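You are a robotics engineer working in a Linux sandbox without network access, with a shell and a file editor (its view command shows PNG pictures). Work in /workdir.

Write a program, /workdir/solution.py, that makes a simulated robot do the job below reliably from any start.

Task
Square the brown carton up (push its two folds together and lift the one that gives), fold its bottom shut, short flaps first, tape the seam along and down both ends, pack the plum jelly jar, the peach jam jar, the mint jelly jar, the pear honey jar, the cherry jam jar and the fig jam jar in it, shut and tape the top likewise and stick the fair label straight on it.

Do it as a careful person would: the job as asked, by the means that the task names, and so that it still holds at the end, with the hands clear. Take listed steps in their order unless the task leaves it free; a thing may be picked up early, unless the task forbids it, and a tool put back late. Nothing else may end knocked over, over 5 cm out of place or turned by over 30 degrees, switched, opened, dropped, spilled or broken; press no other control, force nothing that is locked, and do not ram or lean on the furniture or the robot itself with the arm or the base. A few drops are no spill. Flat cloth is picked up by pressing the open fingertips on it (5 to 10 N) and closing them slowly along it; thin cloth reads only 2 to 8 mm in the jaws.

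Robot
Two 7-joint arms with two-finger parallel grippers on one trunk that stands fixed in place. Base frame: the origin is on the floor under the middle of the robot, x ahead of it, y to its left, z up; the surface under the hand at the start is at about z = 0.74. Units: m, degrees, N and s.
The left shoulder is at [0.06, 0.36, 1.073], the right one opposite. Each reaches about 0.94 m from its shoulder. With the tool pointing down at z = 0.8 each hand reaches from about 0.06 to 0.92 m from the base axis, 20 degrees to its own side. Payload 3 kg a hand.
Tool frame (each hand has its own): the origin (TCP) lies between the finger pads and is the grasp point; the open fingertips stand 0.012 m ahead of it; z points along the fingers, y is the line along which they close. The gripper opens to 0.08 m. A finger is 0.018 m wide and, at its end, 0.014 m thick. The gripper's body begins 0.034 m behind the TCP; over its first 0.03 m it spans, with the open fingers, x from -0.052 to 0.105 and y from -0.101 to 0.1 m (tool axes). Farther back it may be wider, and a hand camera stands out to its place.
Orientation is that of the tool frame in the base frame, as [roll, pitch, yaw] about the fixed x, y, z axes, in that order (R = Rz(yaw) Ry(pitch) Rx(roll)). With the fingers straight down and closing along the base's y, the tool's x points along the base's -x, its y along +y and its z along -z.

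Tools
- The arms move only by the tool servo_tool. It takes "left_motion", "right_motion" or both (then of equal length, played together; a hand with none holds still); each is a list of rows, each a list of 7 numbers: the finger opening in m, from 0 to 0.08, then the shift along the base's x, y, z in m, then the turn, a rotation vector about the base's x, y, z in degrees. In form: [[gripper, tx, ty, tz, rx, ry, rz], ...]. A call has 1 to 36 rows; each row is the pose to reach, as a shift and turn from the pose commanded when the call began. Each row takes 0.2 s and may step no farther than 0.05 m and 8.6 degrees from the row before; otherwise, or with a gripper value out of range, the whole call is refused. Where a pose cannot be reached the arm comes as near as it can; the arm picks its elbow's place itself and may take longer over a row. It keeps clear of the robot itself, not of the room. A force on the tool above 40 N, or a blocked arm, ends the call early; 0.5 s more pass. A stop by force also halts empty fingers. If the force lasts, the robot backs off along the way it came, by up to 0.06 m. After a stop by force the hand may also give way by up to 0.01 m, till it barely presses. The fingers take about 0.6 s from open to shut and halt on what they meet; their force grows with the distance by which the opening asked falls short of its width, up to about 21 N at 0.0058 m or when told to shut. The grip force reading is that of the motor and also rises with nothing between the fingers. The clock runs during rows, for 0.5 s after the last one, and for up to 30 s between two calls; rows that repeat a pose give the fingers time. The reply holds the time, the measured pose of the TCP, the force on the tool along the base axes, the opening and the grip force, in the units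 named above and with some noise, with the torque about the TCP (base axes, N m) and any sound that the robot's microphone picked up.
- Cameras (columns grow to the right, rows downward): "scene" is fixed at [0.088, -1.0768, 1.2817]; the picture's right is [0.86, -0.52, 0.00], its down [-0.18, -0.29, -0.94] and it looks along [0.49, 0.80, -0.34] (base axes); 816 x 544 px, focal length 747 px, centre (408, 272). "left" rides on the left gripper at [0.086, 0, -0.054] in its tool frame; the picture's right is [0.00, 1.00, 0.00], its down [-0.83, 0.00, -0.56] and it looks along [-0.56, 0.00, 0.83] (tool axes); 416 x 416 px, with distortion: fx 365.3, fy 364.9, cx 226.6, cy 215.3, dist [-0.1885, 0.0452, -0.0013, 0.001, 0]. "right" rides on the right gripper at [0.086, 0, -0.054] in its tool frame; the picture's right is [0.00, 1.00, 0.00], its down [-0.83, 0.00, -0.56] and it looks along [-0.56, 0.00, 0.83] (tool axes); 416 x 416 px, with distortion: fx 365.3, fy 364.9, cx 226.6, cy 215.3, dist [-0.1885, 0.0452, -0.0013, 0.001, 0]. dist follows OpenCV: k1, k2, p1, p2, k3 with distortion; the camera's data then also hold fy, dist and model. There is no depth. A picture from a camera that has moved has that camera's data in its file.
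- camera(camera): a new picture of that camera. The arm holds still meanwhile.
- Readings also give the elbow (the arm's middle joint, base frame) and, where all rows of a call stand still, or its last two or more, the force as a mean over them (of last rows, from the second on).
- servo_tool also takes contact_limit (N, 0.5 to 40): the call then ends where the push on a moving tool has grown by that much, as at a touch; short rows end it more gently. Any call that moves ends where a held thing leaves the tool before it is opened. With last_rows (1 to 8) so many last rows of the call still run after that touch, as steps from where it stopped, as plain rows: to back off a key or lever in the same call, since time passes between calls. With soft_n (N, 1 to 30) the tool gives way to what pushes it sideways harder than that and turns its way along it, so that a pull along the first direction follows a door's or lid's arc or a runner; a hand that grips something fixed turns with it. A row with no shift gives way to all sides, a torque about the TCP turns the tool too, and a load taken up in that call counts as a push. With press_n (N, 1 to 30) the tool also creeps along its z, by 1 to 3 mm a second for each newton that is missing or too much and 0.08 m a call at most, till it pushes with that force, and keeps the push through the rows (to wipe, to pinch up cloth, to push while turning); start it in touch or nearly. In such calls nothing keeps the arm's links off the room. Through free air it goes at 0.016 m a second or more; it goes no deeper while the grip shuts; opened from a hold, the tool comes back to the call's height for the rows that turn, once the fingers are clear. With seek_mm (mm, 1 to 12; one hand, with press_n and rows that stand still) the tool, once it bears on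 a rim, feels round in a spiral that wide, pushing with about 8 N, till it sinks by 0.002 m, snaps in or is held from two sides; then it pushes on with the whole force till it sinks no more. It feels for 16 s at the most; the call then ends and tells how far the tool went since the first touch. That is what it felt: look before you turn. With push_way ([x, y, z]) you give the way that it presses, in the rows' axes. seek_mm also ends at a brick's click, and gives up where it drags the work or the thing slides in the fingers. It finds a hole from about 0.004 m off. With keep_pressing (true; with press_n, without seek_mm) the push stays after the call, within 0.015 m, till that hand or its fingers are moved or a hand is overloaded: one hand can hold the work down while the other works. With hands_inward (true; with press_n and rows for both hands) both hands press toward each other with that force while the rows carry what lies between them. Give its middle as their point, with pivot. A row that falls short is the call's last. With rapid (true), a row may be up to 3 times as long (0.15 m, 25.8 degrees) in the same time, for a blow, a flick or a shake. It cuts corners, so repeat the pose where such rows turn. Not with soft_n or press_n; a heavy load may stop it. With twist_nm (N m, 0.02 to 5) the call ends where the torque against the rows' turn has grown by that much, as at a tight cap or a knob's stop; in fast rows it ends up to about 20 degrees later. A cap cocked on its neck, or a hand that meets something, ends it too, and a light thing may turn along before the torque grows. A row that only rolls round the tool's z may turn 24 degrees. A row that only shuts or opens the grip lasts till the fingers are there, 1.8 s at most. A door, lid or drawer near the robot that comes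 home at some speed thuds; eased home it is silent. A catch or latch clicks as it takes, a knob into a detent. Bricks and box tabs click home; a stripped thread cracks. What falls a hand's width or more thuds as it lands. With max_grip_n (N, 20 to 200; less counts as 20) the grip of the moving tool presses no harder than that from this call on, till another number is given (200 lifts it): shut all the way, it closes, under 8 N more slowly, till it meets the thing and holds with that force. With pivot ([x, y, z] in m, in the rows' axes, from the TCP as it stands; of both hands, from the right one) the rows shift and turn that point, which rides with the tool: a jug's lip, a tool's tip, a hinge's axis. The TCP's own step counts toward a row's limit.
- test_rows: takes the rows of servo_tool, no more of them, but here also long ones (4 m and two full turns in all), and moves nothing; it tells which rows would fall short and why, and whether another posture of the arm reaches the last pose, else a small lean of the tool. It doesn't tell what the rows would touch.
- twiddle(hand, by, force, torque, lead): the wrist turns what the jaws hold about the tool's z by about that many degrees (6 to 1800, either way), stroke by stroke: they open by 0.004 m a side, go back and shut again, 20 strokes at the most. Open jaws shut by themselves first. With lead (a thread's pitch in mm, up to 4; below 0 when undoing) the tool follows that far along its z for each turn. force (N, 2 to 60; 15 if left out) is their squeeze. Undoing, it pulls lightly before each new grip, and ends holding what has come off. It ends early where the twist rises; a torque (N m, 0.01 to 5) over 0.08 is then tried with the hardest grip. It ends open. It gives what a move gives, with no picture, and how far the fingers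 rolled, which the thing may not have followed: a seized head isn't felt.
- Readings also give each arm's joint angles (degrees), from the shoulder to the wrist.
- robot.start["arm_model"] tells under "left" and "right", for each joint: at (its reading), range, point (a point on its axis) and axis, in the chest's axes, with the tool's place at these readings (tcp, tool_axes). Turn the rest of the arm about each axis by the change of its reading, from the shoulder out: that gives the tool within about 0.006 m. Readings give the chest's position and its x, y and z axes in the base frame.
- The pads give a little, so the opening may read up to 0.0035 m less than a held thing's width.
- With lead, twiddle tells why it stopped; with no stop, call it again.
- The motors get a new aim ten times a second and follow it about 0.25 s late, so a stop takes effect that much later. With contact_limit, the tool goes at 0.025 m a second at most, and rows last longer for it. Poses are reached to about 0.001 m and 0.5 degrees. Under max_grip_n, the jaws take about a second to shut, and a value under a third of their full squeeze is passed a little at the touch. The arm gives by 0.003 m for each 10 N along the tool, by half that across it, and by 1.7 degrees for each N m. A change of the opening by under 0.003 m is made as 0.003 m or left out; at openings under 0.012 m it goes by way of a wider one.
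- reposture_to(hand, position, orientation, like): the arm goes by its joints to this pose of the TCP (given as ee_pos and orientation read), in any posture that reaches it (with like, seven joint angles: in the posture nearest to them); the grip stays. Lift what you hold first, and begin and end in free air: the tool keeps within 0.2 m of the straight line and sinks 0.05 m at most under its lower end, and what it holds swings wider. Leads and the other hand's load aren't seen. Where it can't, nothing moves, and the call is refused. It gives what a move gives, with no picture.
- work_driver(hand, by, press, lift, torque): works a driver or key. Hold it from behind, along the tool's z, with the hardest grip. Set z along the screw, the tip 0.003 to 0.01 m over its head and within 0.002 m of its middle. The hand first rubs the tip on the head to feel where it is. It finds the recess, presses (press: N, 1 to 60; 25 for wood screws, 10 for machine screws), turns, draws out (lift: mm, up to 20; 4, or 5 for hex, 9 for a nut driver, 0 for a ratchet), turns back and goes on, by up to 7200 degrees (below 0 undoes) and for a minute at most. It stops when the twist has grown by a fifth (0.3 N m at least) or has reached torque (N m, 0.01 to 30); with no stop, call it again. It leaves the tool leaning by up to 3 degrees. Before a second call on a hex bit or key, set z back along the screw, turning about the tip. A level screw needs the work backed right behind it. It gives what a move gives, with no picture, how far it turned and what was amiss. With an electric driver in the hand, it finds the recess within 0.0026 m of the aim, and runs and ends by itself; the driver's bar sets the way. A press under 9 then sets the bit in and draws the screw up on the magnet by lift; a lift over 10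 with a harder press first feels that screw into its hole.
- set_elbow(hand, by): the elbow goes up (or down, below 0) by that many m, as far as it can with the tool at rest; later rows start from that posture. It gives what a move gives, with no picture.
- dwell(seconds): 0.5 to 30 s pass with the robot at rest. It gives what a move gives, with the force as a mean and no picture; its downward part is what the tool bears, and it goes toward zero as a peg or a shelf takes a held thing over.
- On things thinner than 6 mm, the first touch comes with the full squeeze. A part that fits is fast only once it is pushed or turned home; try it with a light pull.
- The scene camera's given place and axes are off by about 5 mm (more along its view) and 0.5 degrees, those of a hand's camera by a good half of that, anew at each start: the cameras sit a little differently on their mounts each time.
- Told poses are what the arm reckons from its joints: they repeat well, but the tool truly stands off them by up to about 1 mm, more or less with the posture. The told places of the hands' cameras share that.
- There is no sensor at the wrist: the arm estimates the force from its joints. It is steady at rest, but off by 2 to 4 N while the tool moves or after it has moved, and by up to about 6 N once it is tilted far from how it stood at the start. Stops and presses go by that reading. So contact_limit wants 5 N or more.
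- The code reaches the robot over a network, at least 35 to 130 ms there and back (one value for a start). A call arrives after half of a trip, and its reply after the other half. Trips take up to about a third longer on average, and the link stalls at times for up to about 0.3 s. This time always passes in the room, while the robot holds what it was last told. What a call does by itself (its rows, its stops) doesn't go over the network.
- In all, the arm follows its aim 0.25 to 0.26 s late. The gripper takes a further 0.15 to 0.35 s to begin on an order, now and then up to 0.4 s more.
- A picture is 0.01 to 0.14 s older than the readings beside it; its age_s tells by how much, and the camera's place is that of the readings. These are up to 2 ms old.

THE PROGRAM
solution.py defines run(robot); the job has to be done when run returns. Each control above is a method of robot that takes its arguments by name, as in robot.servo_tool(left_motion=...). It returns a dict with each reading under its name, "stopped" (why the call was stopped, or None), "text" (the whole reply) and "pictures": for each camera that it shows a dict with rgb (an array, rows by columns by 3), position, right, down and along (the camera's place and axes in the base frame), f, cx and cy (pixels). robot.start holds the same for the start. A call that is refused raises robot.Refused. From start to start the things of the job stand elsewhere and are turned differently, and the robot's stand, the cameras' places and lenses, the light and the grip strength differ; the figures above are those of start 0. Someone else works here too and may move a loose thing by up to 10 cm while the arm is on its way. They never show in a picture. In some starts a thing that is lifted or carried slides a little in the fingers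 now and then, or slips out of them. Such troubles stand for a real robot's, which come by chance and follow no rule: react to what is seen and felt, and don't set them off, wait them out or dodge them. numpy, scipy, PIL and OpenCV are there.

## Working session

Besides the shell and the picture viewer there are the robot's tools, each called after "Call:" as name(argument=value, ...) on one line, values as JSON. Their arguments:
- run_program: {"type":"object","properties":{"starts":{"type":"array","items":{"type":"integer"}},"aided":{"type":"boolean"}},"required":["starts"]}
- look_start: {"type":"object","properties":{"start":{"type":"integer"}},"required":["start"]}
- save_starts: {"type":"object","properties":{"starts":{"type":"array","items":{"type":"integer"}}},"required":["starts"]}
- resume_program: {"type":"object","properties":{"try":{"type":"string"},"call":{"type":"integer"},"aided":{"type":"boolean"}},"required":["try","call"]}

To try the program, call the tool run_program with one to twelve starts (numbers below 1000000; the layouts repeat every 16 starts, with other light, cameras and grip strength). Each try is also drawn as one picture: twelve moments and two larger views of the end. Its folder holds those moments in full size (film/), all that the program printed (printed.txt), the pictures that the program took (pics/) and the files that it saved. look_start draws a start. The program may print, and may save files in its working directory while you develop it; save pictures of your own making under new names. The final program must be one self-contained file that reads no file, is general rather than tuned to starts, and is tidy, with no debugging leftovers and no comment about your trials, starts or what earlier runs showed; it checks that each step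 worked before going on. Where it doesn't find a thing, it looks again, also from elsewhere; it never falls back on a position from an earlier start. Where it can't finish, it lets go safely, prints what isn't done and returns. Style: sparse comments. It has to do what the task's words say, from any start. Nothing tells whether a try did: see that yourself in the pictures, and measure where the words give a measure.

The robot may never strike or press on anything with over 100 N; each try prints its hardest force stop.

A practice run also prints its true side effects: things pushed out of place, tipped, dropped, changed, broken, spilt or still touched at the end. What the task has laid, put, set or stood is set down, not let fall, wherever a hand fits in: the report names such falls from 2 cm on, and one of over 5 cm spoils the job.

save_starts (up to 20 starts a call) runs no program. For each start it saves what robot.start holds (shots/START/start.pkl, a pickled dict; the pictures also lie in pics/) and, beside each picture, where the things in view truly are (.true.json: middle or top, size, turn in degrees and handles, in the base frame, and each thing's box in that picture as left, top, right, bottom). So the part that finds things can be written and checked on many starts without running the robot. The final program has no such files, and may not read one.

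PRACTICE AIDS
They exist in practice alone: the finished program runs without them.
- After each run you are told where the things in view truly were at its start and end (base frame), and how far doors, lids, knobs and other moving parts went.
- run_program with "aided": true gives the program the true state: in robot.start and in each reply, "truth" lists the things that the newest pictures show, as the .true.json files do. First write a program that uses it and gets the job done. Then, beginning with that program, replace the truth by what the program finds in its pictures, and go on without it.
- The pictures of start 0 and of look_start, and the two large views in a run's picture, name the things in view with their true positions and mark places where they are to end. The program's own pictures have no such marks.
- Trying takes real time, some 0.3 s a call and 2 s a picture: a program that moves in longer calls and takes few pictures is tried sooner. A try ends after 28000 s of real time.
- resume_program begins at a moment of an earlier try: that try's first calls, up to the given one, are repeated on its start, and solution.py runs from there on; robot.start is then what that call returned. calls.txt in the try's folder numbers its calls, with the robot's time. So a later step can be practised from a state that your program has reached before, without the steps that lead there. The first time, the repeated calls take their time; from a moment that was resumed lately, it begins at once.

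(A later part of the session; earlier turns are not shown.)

```bash
cd /workdir && ls -la . src dev keep && wc -l src/*.py
```

```text
.:
total 136
drwxr-xr-x  12 agent agent  4096 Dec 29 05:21 .
drwxr-xr-x  22 root  root   4096 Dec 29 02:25 ..
drwx------   3 agent agent  4096 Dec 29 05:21 .config
drwxr-xr-x   2 agent agent  4096 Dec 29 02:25 __pycache__
drwxr-xr-x   2 agent agent  4096 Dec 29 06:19 dev
drwxr-xr-x   2 agent agent  4096 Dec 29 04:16 keep
drwxr-xr-x   2 agent agent  4096 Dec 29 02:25 pics
drwxr-xr-x 146 agent agent  4096 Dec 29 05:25 runs
drwxr-xr-x  18 agent agent  4096 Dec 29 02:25 shots
-rw-r--r--   1 agent agent 75676 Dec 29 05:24 solution.py
drwxr-xr-x   2 agent agent  4096 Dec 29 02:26 src
drwxr-xr-x   3 agent agent  4096 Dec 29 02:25 start0
drwxr-xr-x   2 agent agent  4096 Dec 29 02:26 v

dev:
total 136
drwxr-xr-x  2 agent agent  4096 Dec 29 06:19 .
drwxr-xr-x 12 agent agent  4096 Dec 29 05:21 ..
-rw-r--r--  1 agent agent  1178 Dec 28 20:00 T.py
-rw-r--r--  1 agent agent  5373 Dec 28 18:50 base.py
-rw-r--r--  1 agent agent   576 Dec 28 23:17 brief.py
-rw-r--r--  1 agent agent   861 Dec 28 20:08 build.py
-rw-r--r--  1 agent agent  2222 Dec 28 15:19 cam.py
-rw-r--r--  1 agent agent  7229 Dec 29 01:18 dbg.py
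-rw-r--r--  1 agent agent  5170 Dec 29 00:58 dry.py
-rw-r--r--  1 agent agent  1109 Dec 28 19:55 e1.py
-rw-r--r--  1 agent agent  6675 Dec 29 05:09 e3.py
-rw-r--r--  1 agent agent  4107 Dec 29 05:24 e4.py
-rw-r--r--  1 agent agent   908 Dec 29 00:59 far.py
-rw-r--r--  1 agent agent  1313 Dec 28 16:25 feas.py
-rw-r--r--  1 agent agent   760 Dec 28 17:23 gunh.py
-rw-r--r--  1 agent agent  2202 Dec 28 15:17 kin.py
-rwxr-xr-x  1 agent agent    67 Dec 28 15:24 last.sh
-rwxr-xr-x  1 agent agent   113 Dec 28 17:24 mk.sh
-rw-r--r--  1 agent agent   217 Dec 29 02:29 mkexp.py
-rw-r--r--  1 agent agent  2041 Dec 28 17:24 mock.py
-rw-r--r--  1 agent agent   708 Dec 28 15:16 mont.py
-rw-r--r--  1 agent agent   584 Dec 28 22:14 seg.py
-rw-r--r--  1 agent agent 22897 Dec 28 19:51 steps.py
-rw-r--r--  1 agent agent  2110 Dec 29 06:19 tfall.py

keep:
total 76
drwxr-xr-x  2 agent agent  4096 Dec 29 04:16 .
drwxr-xr-x 12 agent agent  4096 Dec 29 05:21 ..
-rw-r--r--  1 agent agent 66010 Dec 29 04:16 sol_072.py

src:
total 92
drwxr-xr-x  2 agent agent  4096 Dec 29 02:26 .
drwxr-xr-x 12 agent agent  4096 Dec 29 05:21 ..
-rw-r--r--  1 agent agent  1409 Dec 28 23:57 a_geo.py
-rw-r--r--  1 agent agent  5733 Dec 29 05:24 b_see.py
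-rw-r--r--  1 agent agent 14141 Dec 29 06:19 c_fit.py
-rw-r--r--  1 agent agent  5324 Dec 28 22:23 d_arms.py
-rw-r--r--  1 agent agent  7576 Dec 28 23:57 e_poses.py
-rw-r--r--  1 agent agent 37836 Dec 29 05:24 f_job.py
   69 src/a_geo.py
  141 src/b_see.py
  288 src/c_fit.py
  119 src/d_arms.py
  162 src/e_poses.py
  690 src/f_job.py
 1469 total
```

```bash
cd /workdir && cat dev/build.py && cat dev/e4.py && cat dev/mkexp.py
```

```text
"""build.py final | build.py FIRST LAST [TRIES] [run folder to resume from]"""
import sys, glob, base64, pickle, os
src=''.join(open(f).read() for f in sorted(glob.glob('/workdir/src/[a-z]_*.py')))
if sys.argv[1]!='final':
    first,last=int(sys.argv[1]),int(sys.argv[2]); tries=int(sys.argv[3]) if len(sys.argv)>3 else 2; res=''
    if len(sys.argv)>4:
        raw=open(f'/workdir/runs/{sys.argv[4]}/state{first:02d}.pkl','rb').read(); res=base64.b64encode(raw).decode(); print('resume',sys.argv[4],'call',pickle.loads(raw)['calls'])
    src+=open('/workdir/dev/dbg.py').read()+f'FIRST, LAST, TRIES, RESUME = {first}, {last}, {tries}, {res!r}\n'
    if os.path.exists('/workdir/dev/hooks.py'): src+=open('/workdir/dev/hooks.py').read()
open('/workdir/solution.py','w').write(src); compile(src,'solution.py','exec'); print('built',len(src.split('\n')),'lines')
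import json, pickle
np.set_printoptions(precision=4,suppress=True,linewidth=200)
def log(*a):
    with open('log.txt','a') as f: print(*a,file=f)
REC=[]
class Prox:
    def __init__(s,r): s._r=r; s.start=r.start; s.Refused=r.Refused; s.T={}; s.n=0
    def __getattr__(s,name):
        def call(**kw):
            s.n+=1; rep=getattr(s._r,name)(**kw)
            s.T.update({t['name']:t for t in rep.get('truth',[])})
            if name=='camera': REC.append(dict(n=s.n,tag=s.__dict__.get('tag'),h=kw['camera'],pic=rep['pictures'][kw['camera']],T=[{a:t[a] for a in('name','centre','yaw','tilt')} for t in rep['truth'] if 'jar' in t['name'] or 'gun' in t['name'] or 'label' in t['name']]))
            elif s.__dict__.get('tag'):
                for h in HANDS:
                    if h+'_motion' in kw:
                        q=np.array(rep[h+'_joint angles']); m=np.minimum(q-[-164,-99,-164,25,-164,-33,-209],[164,99,164,174,164,179,119]-q)
                        log('  #%d'%s.n,h[0],np.round(rep[h+'_ee_pos'],3),np.round(rep[h+'_ft_force']),rep[h+'_opening'],'m%d/%d'%(m.min(),m.argmin()+1),rep['stopped'] or '',[l for l in rep['text'].split('\n') if 'heard' in l or 'reach' in l])
            return rep
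        return call

def topple(j,h,lid,site,place,y0,g):
    j.take_jar(h,lid,turn(Y,-25)@DOWN,0.008)
    j.go(h,raised(j.aim[h],0.11)); R=turn(Y,50)@DOWN
    mid=vec(*site,TABLE+0.03)
    j.go(h,(mid+0.14*Z,),(mid+0.12*Z,R),(mid+0.02*Z,R)); j.lower(h,(mid-0.002*Z,R),6); j.go(h,(None,None,0.078),(),()); j.go(h,(mid+0.12*Z,)); j.held.clear()
    c=vec(*site,TABLE+0.027)-0.026*X
    p=vec(*place,TABLE+0.035); tilt=np.clip(360*(apart(p,SHOULDER[h])-0.765),0,33)
    j.go(h,(c+0.12*Z,lean(heading(y0),tilt*(y0==180)),0.08)); j.go(h,(c+0.008*Z,),step=0.02); w=j.shut(h); j.go(h,(c+0.12*Z,))
    j.go(h,((p+c)/2+0.12*Z,lean(-X,tilt)),(p+0.12*Z,lean(heading(g),tilt)))
    j.go(h,(p+0.02*Z,)); j.lower(h,(p,j.aim[h][1]),8); j.go(h,(None,None,min(w+0.012,0.08)),(),()); j.go(h,(p+0.12*Z,)); j.go(h,(vec(0.65,p[1],1.0),DOWN))
_ff=find_fallen_jar
def find_fallen_jar(v,near):
    r=_ff(v,near); log('   found',r); return r
_fg=Job.fallen_grip
def _g(s,h,jar,near):
    r=_fg(s,h,jar,near); log('   grip',r,[(t['centre'],t['yaw']+90) for n,t in s.robot.T.items() if 'jar' in n and t['tilt']>60]); return r
Job.fallen_grip=_g
def run(robot):
    robot=Prox(robot); j=Job(robot)
    def tidy():
        for _ in range(5):
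            try: j.park_jars(); return True
            except (Failed,robot.Refused) as e: log('trouble:',e); j.let_go()
    tidy()
    rng=np.random.default_rng(int(robot.start['pictures']['left']['f']*1000)+int(j.label[0]*1e4))
    for h in HANDS:
        for k in (2,1,0):
            try:
                robot.tag=None; far=k==1
                y0=rng.choice((90,180,270)); g=rng.uniform(150,210) if far else rng.uniform(90,270)
                for _ in range(500):
                    place=rng.uniform((0.6,0.1),(0.88,0.55)) if h=='left' else rng.uniform((0.6,-0.74),(0.88,-0.3))
                    near=j.fixtures()+[drum(s,0.026,0) for i,s in enumerate(j.spots[h]) if i!=k]
                    if far: g=math.degrees(math.atan2(*(SHOULDER[h]-place)[::-1]))%360+rng.uniform(-25,25)
                    P=vec(*place,0); side=heading(g+90)
                    if min(room(P+s*side,j.fixtures()[:1]) for s in (-0.08,0,0.08))>0.04 and room(P+0.07*heading(g),near if far else near[:1])>0.04 and min(room(P+s*side,near) for s in (-0.045,0.045))>0.014 and room(P,near)>0.038 and (0.8<apart(place,SHOULDER[h])<0.86 if far else apart(place,SHOULDER[h])<0.78 and room(P,near)<0.06): break
                log('=====',h,k,place,y0,g)
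                topple(j,h,j.spots[h][k],(0.635,-0.35) if h=='right' else (0.635,0.14),place,y0,g)
            except (Failed,robot.Refused) as e: log('SETUP FAILED',repr(e)); j.let_go()
            robot.tag='r'
            ok=tidy(); log('RESULT',ok,[(t['centre'][:2],t['tilt']) for n,t in robot.T.items() if 'jar' in n])
            if not ok: break
        if not ok: break
    pickle.dump([r for r in REC if r['tag']][-40:],open('ly.pkl','wb'))
"""mkexp.py file : src + experiment run()"""
import sys,glob
src=''.join(open(f).read() for f in sorted(glob.glob('/workdir/src/[a-z]_*.py')))
open('/workdir/solution.py','w').write(src+'\n'+open(sys.argv[1]).read())
```

```bash
cd /workdir && cat src/a_geo.py src/b_see.py src/c_fit.py
```

```text
"""Erects, packs, tapes and labels the carton."""
import math
from itertools import permutations, product

import cv2
import numpy as np
from scipy.optimize import least_squares
from scipy.spatial.transform import Rotation

X, Y, Z = np.eye(3)
HANDS = ("left", "right")
SIDE = {"left": 1, "right": -1}
TABLE = 0.74
BOARD = 0.0035
LONG, SHORT, HIGH, FLAP = 0.21, 0.145, 0.091, 0.074
HALF_L, HALF_N = LONG / 2 + BOARD, SHORT / 2 + BOARD
LID = TABLE + 0.065
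LABEL_Z = TABLE + 0.075


class Failed(Exception):
    pass


def vec(*a):
    return np.array(a, float)


def unit(v):
    return np.asarray(v, float) / np.linalg.norm(v)


def sind(a):
    return math.sin(math.radians(a))


def cosd(a):
    return math.cos(math.radians(a))


def turn(axis, deg):
    return Rotation.from_rotvec(unit(axis) * math.radians(deg)).as_matrix()


def heading(deg):
    return vec(cosd(deg), sind(deg), 0)


def angle_between(A, B):
    return math.degrees(Rotation.from_matrix(A @ B.T).magnitude())


def apart(p, q):
    return math.hypot(p[0] - q[0], p[1] - q[1])


def same_place(p, q, distance, deg):
    """p and q begin with x, y and yaw."""
    return apart(p, q) < distance and abs(p[2] - q[2]) < deg


def tool(z, x):
    """Tool axes with the fingers along z and the camera on the side of x."""
    z = unit(z)
    x = unit(x - z * (z @ x))
    return np.column_stack([x, np.cross(z, x), z])


DOWN = tool(-Z, -X)


# ---------------------------------------------------------------- seeing

TABLE_COLOUR = vec(0.84, 1.0, 0.80)
# Tints are the shares of red, green and blue. The jams: plum, peach, mint, pear, cherry, fig.
JAMS = np.array([(0.39, 0.31, 0.30), (0.57, 0.32, 0.11), (0.26, 0.53, 0.21),
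                 (0.45, 0.39, 0.15), (0.62, 0.22, 0.16), (0.49, 0.33, 0.18)])
GOLD, GLASS, GREEN = vec(0.5, 0.39, 0.11), vec(0.35, 0.35, 0.3), vec(0.32, 0.38, 0.3)


class View:
    """A picture, in colours relative to the table's, and its camera."""

    def __init__(self, picture, gain=None, mount=np.zeros(6)):
        rgb = np.asarray(picture["rgb"], np.float32)
        if gain is None:
            green = (rgb[..., 1] > 1.08 * rgb[..., 0]) & (rgb[..., 1] > rgb[..., 2])
            gain = TABLE_COLOUR / np.median(rgb[green] if green.any() else rgb[0], 0)
        self.gain, self.rgb = gain, rgb * np.float32(gain)
        self.focal = vec(picture["f"], picture.get("fy", picture["f"]))
        self.centre = vec(picture["cx"], picture["cy"])
        self.dist = picture.get("dist", np.zeros(5))
        axes = np.array([picture["right"], picture["down"], picture["along"]], float)
        self.told = np.array(picture["position"], float), Rotation.from_matrix(axes).as_matrix()
        small = self.rgb[::4, ::4]
        self.card = is_card(small).astype(int) - is_table(small)
        self.remount(mount)

    def remount(self, mount):
        self.eye = self.told[0] + mount[:3] @ self.told[1]
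        self.axes = Rotation.from_rotvec(mount[3:]).as_matrix() @ self.told[1]

    def project(self, points):
        q = (points - self.eye) @ self.axes.T
        xy = q[..., :2] / np.maximum(q[..., 2:], 0.01)
        x, y = xy[..., :1], xy[..., 1:]
        r2 = np.minimum(x * x + y * y, 1.5)
        k1, k2, p1, p2, k3 = self.dist
        skew = np.concatenate([2 * p1 * x * y + p2 * (r2 + 2 * x * x), p1 * (r2 + 2 * y * y) + 2 * p2 * x * y], -1)
        return (xy * (1 + r2 * (k1 + r2 * (k2 + r2 * k3))) + skew) * self.focal + self.centre

    def shows(self, uv, margin=0):
        return ((uv >= margin) & (uv <= vec(*self.rgb.shape[1::-1]) - 1 - margin)).all(-1)

    def sample(self, uv):
        return cv2.remap(self.rgb, uv.astype(np.float32), None, cv2.INTER_LINEAR)

    def along(self, start, end):
        return self.sample(self.project(np.linspace(start, end, 40)[None]))[0]

    def plan(self, corner, size, step):
        """The level plane through corner, from above: rows run along x, columns along y."""
        x, y = np.meshgrid(np.arange(0, size[0], step), np.arange(0, size[1], step), indexing="ij")
        return self.sample(self.project(corner + np.stack([x, y, 0 * x], -1)))


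def disc(radius):
    k = np.arange(-math.ceil(radius), math.ceil(radius) + 1)
    return (np.hypot(*np.meshgrid(k, k)) <= radius).astype(np.uint8)


def warmth(rgb):
    """Above zero on card, tape and the gun, below zero on the table."""
    return rgb[..., 0] - 1.03 * rgb[..., 1]


def is_table(rgb):
    r, g, b = np.moveaxis(rgb, -1, 0)
    return (r < 0.94 * g) & (r > 0.7 * g) & (b < 0.95 * g) & (g > 0.25)


def is_red(rgb):
    return (rgb[..., 0] > 0.6) & (rgb[..., 0] > 2.2 * rgb[..., 1]) & (rgb[..., 2] > 0.65 * rgb[..., 1])


def is_card(rgb):
    r, g, b = np.moveaxis(rgb, -1, 0)
    return (r > 1.12 * g) & (r < 1.5 * g) & (b < 0.82 * g) & (b > 0.45 * g)


def is_tape(rgb):
    r, g, b = np.moveaxis(rgb, -1, 0)
    return (b < 0.47 * r) & (r > 1.25 * g)


def whiteness(rgb):
    return rgb[..., 2] - 1.1


def paperness(rgb):
    """Above zero on paper in any light, below zero on card, tape and the table."""
    r, g, b = np.moveaxis(rgb, -1, 0)
    return np.minimum(b - 0.7 * r, 2 * (r - 0.92 * g))


def tint(rgb):
    return rgb / rgb.sum(-1, keepdims=True).clip(0.01)


def unlike(rgb, shares):
    return np.linalg.norm(tint(rgb) - np.float32(shares), axis=-1)


def jar_side(view, lid):
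    """Colours on the side of an upright jar that faces the camera."""
    facing = math.degrees(math.atan2(*(view.eye - lid)[1::-1]))
    side = np.array([[lid + 0.026 * heading(facing + a) - down * Z for a in range(-50, 51, 10)]
                     for down in np.linspace(0.022, 0.058, 10)])
    return view.sample(view.project(side)).reshape(-1, 3)


def gingham(rgb):
    r, g, b = np.moveaxis(rgb, -1, 0)
    return (r > 0.8) & (r > 0.95 * g) & (np.abs(g - 1.06 * b) < 0.11 * r)


def lid_centre(view, guess):
    step, half = 0.0004, 0.04
    corner = guess - vec(half, half, 0)
    mask = gingham(view.plan(corner, (2 * half, 2 * half), step)).astype(np.float32)
    inner, outer = disc(0.023 / step), disc(0.026 / step)
    pad = (len(outer) - len(inner)) // 2
    score = cv2.matchTemplate(mask, (2.0 * np.pad(inner, pad) - outer).astype(np.float32), cv2.TM_CCORR)
    if score.max() < 0.6 * inner.sum():
        return None
    at = np.argwhere(score >= 0.99 * score.max()).mean(0) + len(outer) // 2
    centre = corner + step * vec(*at, 0)
    rim = centre + 0.027 * np.array([X, -X, Y, -Y])
    return centre if view.shows(view.project(rim)).all() else None


def find_lids(view):
    """Middles of the chequered lids of all upright jars in the view."""
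    step, corner = 0.002, vec(0.5, -0.84, LID)
    blurred = cv2.GaussianBlur(view.plan(corner, (0.56, 1.48), step), (0, 0), 2)
    pink = gingham(blurred) & (blurred[..., 0] > 1.22 * blurred[..., 1]) & (blurred[..., 1] > 0.6)
    cores = cv2.erode(pink.astype(np.uint8), disc(7), borderValue=0)
    middles = cv2.connectedComponentsWithStats(cores)[3][1:]
    lids = [lid_centre(view, corner + step * vec(row, column, 0)) for column, row in middles]
    return [lid for lid in lids if lid is not None and is_table(jar_side(view, lid)).mean() < 0.8]


def block(corner, a, b, c):
    return corner + np.array(list(product((0, 1), repeat=3))) @ np.array([a, b, c])


def drum(foot, radius, height):
    ring = radius * np.array([heading(a) for a in range(0, 360, 12)])
    return foot + np.vstack([ring, ring + height * Z])


def outline(view, solids):
    """Points on the silhouette of convex solids, as weights of their corners, with pixel and outward normal."""
    corners = np.vstack(solids)
    pixels = view.project(corners).astype(np.float32)
    mask = np.zeros(view.rgb.shape[:2], np.uint8)
    rims, normals, first = [], [], 0
    for solid in solids:
        hull = first + cv2.convexHull(pixels[first:first + len(solid)], returnPoints=False).ravel()
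        first += len(solid)
        ring = []
        for i, j in zip(hull, np.roll(hull, -1)):
            count = max(1, round(np.linalg.norm(corners[i] - corners[j]) / 0.005))
            weights = np.zeros((count + 1, len(corners)))
            weights[:, j] = np.linspace(0, 1, count + 1)
            weights[:, i] += 1 - weights[:, j]
            uv = view.project(weights @ corners)
            ring.append(uv)
            along = np.diff(uv, axis=0)
            rims.append((weights[1:] + weights[:-1]) / 2)
            normals.append(along[:, ::-1] * (1, -1) / (np.linalg.norm(along, axis=1)[:, None] + 1e-9))
        cv2.fillPoly(mask, [np.round(np.clip(np.vstack(ring), -2000, 2000) * 16).astype(np.int32)], 1, shift=4)
    rims, normals = np.vstack(rims), np.vstack(normals)
    uv = view.project(rims @ corners)
    free = view.shows(uv, 6)
    for out in (2, 5):
        free &= cv2.remap(mask, (uv + out * normals).astype(np.float32)[None], None, cv2.INTER_NEAREST)[0] == 0
    return rims[free], uv[free], normals[free]


def nearest_edges(view, uv, normals, reach, feature):
    """Pixels along each normal to the nearest place where the feature drops below zero; NaN where it doesn't."""
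    offsets = np.arange(-reach - 4, reach + 4.1, 0.5)
    at = uv[:, None] + offsets[:, None] * normals[:, None]
    value = np.where(view.shows(at), feature(view.sample(at)), np.nan)
    drop = value[:, :-4] - value[:, 4:]
    peak = (drop[:, 6:-6] >= drop[:, 5:-7]) & (drop[:, 6:-6] > drop[:, 7:-5]) & (drop[:, 6:-6] > 0.04)
    peak &= (value[:, 3:-13] > 0.02) & (value[:, 13:-3] < -0.03)
    rows = np.arange(len(uv))
    best = np.where(peak, np.abs(offsets[8:-8]) - 12 * np.minimum(drop[:, 6:-6], 0.3), np.inf).argmin(1)
    a, b, c = (drop[rows, best + k] for k in (5, 6, 7))
    return np.where(peak[rows, best], offsets[8:-8][best] + 0.25 * (a - c) / (a - 2 * b + c - 1e-9), np.nan)


def fit_outline(views, shape, guess, spread, feature=warmth):
    """Moves the numbers of a shape until its silhouette lies on the edges in the views.

    Returns them with the share of the silhouette that found an edge, and their uncertainty."""
    guess, spread = np.array(guess, float), np.array(spread, float)
    now = guess.copy()
    for reach in (28, 20, 14, 9, 6, 4, 3, 3):
        solids = shape(now)
        nudged = [np.vstack(shape(now + 0.01 * step)) for step in np.diag(spread)]
        slopes, gaps = [np.zeros((0, len(now)))], [[]]
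        for view in views:
            rims, uv, normals = outline(view, solids)
            if len(uv):
                gaps.append(nearest_edges(view, uv, normals, reach, feature))
                slopes.append(np.array([((view.project(rims @ c) - uv) * normals).sum(1) / 0.01 for c in nudged]).T)
        gaps, slopes = np.concatenate(gaps), np.vstack(slopes)
        found = np.isfinite(gaps)
        gap, slope, move = gaps[found], slopes[found], np.zeros(len(now))
        for scale in (reach, reach / 2, reach / 4, reach / 4):
            weight = 0.3 / (1 + ((gap - slope @ move) / scale) ** 2) ** 2
            normal = slope.T * weight @ slope + np.eye(len(now))
            move = np.linalg.solve(normal, slope.T * weight @ gap + (guess - now) / spread)
        now += move * spread
    share = (np.abs(gap - slope @ move) < 1.5).sum() / max(len(gaps), 30)
    return now, share, np.sqrt(np.diag(np.linalg.inv(normal))) * spread


def tube(centre, l, n, h, corner, upper, lower):
    """Walls and flaps of the carton; flap angles in the order +l, -l, +n, -n, with 0 in line with the wall."""
    e = l * cosd(corner) + n * sind(corner)
    across = l * sind(corner) - n * cosd(corner)
    solids = []
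    for k, (middle, out, along, half) in enumerate((
            (l * LONG / 2, across, e * SHORT, HIGH / 2 - 0.004), (-l * LONG / 2, -across, e * SHORT, HIGH / 2 - 0.004),
            (e * SHORT / 2, n, l * LONG, HIGH / 2), (-e * SHORT / 2, -n, l * LONG, HIGH / 2))):
        solids.append(block(centre + middle - along / 2 - h * half, along, out * BOARD, 2 * half * h))
        width = along - 0.007 * unit(along)
        for way, angle in ((h, upper[k]), (-h, lower[k])):
            face = out * cosd(angle) + way * sind(angle)
            hinge = centre + middle + out * BOARD / 2 + way * half
            reach = FLAP * (way * cosd(angle) - out * sind(angle))
            solids.append(block(hinge - width / 2 - face * BOARD / 2, width, face * BOARD, reach))
    return solids


def lying_shape(p):
    """p: middle of the wall on the table, yaw of the way from the left fold to the right one, corner angle."""
    l = heading(p[2])
    centre = vec(p[0], p[1], TABLE + BOARD) + SHORT / 2 * (l * cosd(p[3]) + Z * sind(p[3]))
    return tube(centre, l, Z, np.cross(l, Z), p[3], np.zeros(4), np.zeros(4))


def standing_shape(p, upright=False):
    """p: middle, yaw along the seam, corner angle, angles of the four upper flaps."""
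    centre = vec(p[0], p[1], rim_height(upright) - HIGH / 2)
    flaps = np.where(p[4:] > 80, 90, p[4:])
    return tube(centre, heading(p[2]), heading(p[2] + 90), Z, p[3], flaps, np.full(4, 90 * upright))


def rim_height(upright):
    return TABLE + HIGH + (BOARD / 2 if upright else FLAP)


def gun_shape(p):
    """p: the place on the handle 85 mm from its end, yaw towards the head, radius of the roll."""
    o, x, y = vec(p[0], p[1], TABLE), heading(p[2]), heading(p[2] + 90)
    return [block(o - 0.084 * x - 0.011 * y + 0.017 * Z, 0.131 * x, 0.022 * y, 0.024 * Z),
            drum(o + 0.107 * x + 0.027 * y + 0.004 * Z, p[3], 0.048)]


def label_shape(p, z=LABEL_Z):
    u, v = heading(p[2]), heading(p[2] + 90)
    return [block(vec(p[0], p[1], z) - 0.05 * u - 0.038 * v, 0.1 * u, 0.076 * v, 0.0002 * Z)]


def held_label_shape(p, hand):
    """p: its end's place along and across the fingers, its turn between them, its droop."""
    R = hand[1] @ turn(Y, p[2])
    bend = hand[0] + hand[1] @ vec(p[1], 0, p[0]) + R @ vec(-0.038, 0, 0.025)
    return [block(bend, 0.076 * R[:, 0], R @ way, 0.0002 * R[:, 1]) for way in (-0.025 * Z, 0.075 * turn(X, p[3]) @ Z)]


def fallen_shape(p):
    """p: middle of a jar that lies on its side, yaw towards its lid."""
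    return [vec(p[0], p[1], TABLE + 0.026) + drum(-0.032 * Z, 0.025, 0.064) @ tool(heading(p[2]), Z).T]


def feeder_shape(p):
    u, v = heading(p[2]), heading(p[2] + 90)
    return [block(vec(p[0], p[1], TABLE) - 0.05 * u - 0.06 * v, 0.142 * u, 0.12 * v, 0.075 * Z)]


def room(point, solids):
    """Level distance from the point to the nearest solid."""
    hulls = [cv2.convexHull(solid[:, :2].astype(np.float32)) for solid in solids]
    return min([-cv2.pointPolygonTest(hull, (point[0], point[1]), True) for hull in hulls], default=1.0)


def patches(views, z, test, close=0, trim=0):
    """Connected patches on the level z above the table top that pass the colour test in any view, as points."""
    step, corner = 0.002, vec(0.53, -0.8, z)
    mask = np.any([test(view.plan(corner, (0.55, 1.4), step)) for view in views], 0).astype(np.uint8)
    mask = cv2.morphologyEx(mask, cv2.MORPH_CLOSE, disc(close / step))
    mask = cv2.morphologyEx(mask, cv2.MORPH_OPEN, disc(trim / step))
    count, names = cv2.connectedComponents(mask)
    return [corner[:2] + step * np.argwhere(names == name) for name in range(1, count)]


def bounds(points):
    """Middle, long side, short side and yaw of the long side of the smallest rectangle round the points."""
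    middle, (a, b), yaw = cv2.minAreaRect(points.astype(np.float32))
    return vec(*middle), max(a, b), min(a, b), yaw if a > b else yaw + 90


def nearest_turn(yaw, to, period):
    return to + (yaw - to + period / 2) % period - period / 2


def best_fit(views, shape, guesses, spread, least, feature=warmth):
    """The first guess is the expected one; another has to fit clearly better."""
    fits = [fit_outline(views, shape, guess, spread, feature) for guess in guesses]
    numbers, share, _ = max(fits, key=lambda fit: fit[1] + 0.06 * (fit is fits[0]), default=(None, 0, None))
    return numbers if share >= least else None


def find_gun(view):
    hubs = [p.mean(0) for p in patches([view], TABLE + 0.055, is_red, 0.004, 0.024)]
    bars = [bounds(p) for p in patches([view], TABLE + 0.04, is_red, 0.004, 0.007)]
    guesses = []
    for hub, (middle, long, short, _) in product(hubs, bars):
        if long > 0.08 and short < 0.05 and 0.09 < apart(hub, middle) < 0.16:
            yaw = math.degrees(math.atan2(*(hub - middle)[::-1])) - 12
            guesses.append([*(hub - 0.11 * heading(yaw + 14)[:2]), yaw, 0.054])
    return best_fit([view], gun_shape, guesses, (0.02, 0.02, 8, 0.003), 0.5)


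def find_label(view, z=LABEL_Z):
    guesses = []
    for patch in patches([view], z, lambda rgb: whiteness(rgb) > 0, 0.012, 0.012):
        middle, long, short, yaw = bounds(patch)
        if abs(long - 0.1) < 0.02 and abs(short - 0.076) < 0.015:
            ends = vec(*middle, z) + np.outer((0.038, -0.038), heading(yaw))
            bars = view.sample(view.project(ends[:, None] + np.outer(np.linspace(-0.03, 0.03, 20), heading(yaw + 90))))
            guesses.append([*middle, nearest_turn(yaw + 180 * warmth(bars).mean(1).argmax(), 0, 360)])
    return best_fit([view], lambda p: label_shape(p, z), guesses, (0.01, 0.01, 5), 0.6, whiteness)


def find_flat_carton(views):
    guesses = []
    for patch in patches(views, TABLE + 0.008, is_card, 0.01, 0.03):
        middle, long, short, yaw = bounds(patch)
        if long > 0.28 and short > 0.18:
            yaw = nearest_turn(yaw, -90, 180)
            guesses.append([*(middle - SHORT / 2 * heading(yaw)[:2]), yaw, 2])
    return best_fit(views, lying_shape, guesses, (0.02, 0.02, 8, 0.3), 0.5)


def jam_colour(view, lid):
    """Mean of the most colourful places on the side of the jar."""
    tints = tint(jar_side(view, lid))
    return tints[np.argsort(np.ptp(tints, axis=1))[-35:]].mean(0)


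def fallen_score(view, middles, yaw):
    """How well the view shows jam, a pale glass neck and a gold lid along a jar that lies at each of the middles."""
    def size(v):
        return np.linalg.norm(v, axis=-1) + 1e-6

    def hues(ring, *alongs):
        points = np.hstack([middles + ring + along * heading(yaw) for along in alongs])
        return tint(view.sample(view.project(points))) - GLASS

    def share(found, hue, least):
        alike = ((found * hue).sum(-1) / size(found) / size(hue) - 0.85) / 0.1
        return (alike.clip(0, 1) * (size(found) / least - 1).clip(0, 1)).mean(1)

    middles = np.c_[middles, np.full(len(middles), TABLE + 0.026)][:, None]
    side = np.cross(view.eye - middles, heading(yaw))
    side /= size(side)[..., None]
    arc = 0.025 * np.hstack([np.cross(heading(yaw), side) * cosd(a) + side * sind(a) for a in range(-54, 55, 18)])
    body = hues(arc, 0.013, -0.026)
    jam = np.median(body, 1, keepdims=True)
    flanks = share(hues(0.029 * np.hstack([side, -side]), 0.013, -0.006, -0.026), jam, 0.065)
    neck = (1 / (1 + (size(hues(arc, 0.0205)) / 0.12) ** 3)).mean(1)
    return share(body, jam, 0.065) ** 2 * (1 - 0.7 * flanks) * neck * share(hues(arc, 0.0255, 0.029), GOLD - GLASS, 0.08)


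def find_fallen_jar(view, near):
    """A jar on its side, clear of the things near."""
    gold = patches([view], TABLE + 0.05, lambda rgb: unlike(rgb, GOLD) < 0.08, 0.004)
    bands = [p for patch in gold for p in patch if 0.55 < p[0] < 0.95]
    fits = []
    for yaw in range(0, 360, 10) if bands else ():
        middles = bands - 0.0275 * heading(yaw)[:2]
        scores = fallen_score(view, middles, yaw)
        fits += [(score, *middle, yaw) for score, middle in zip(scores, middles) if score > 0.45]
    guess = next((fit[1:] for fit in sorted(fits, reverse=True) if room(fit[1:], near) > 0.018), None)
    return guess and fit_outline([view], fallen_shape, guess, (0.001, 0.001, 2), lambda rgb: unlike(rgb, GREEN) / 0.05 - 1)[0]


def overlap(views, solids):
    """How much more card than table the solids cover in the views."""
    total = 0
    for view in views:
        mask = np.zeros(view.card.shape, np.uint8)
        for solid in solids:
            cv2.fillConvexPoly(mask, cv2.convexHull(np.clip(view.project(solid) / 4, -999, 999).astype(np.int32)), 1)
        total += view.card[mask > 0].sum()
    return total


def find_carton(views, shape, guesses, spread):
    found = best_fit(views, shape, guesses, spread, 0.55)
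    if found is None:
        shifts = np.arange(-0.12, 0.13, 0.03)
        places = [guess + np.r_[dx, dy, yaw, np.zeros(len(guess) - 3)]
                  for guess, dx, dy, yaw in product(guesses[:3], shifts, shifts, range(-45, 46, 15))]
        places.sort(key=lambda p: -overlap(views, shape(p)))
        found = best_fit(views, shape, places[:5], spread, 0.45)
    return found


def camera_mount(sightings, lids):
    """Offset of a hand camera that brings its sightings (view, lid number, pixel) of the same lids together."""
    spread = vec(0.003, 0.003, 0.003, 0.006, 0.006, 0.006)

    def misfit(p):
        places = np.array(lids) + np.pad(p[6:].reshape(-1, 2), ((0, 0), (0, 1))) * 0.01
        for view, _, _ in sightings:
            view.remount(p[:6] * spread)
        return np.concatenate([(view.project(places[k]) - uv) / 0.6 for view, k, uv in sightings] + [p[:6]])

    fit = least_squares(misfit, np.zeros(6 + 2 * len(lids)), loss="soft_l1", f_scale=2)
    return fit.x[:6] * spread, np.abs(fit.fun[:-6]).max() * 0.6
```

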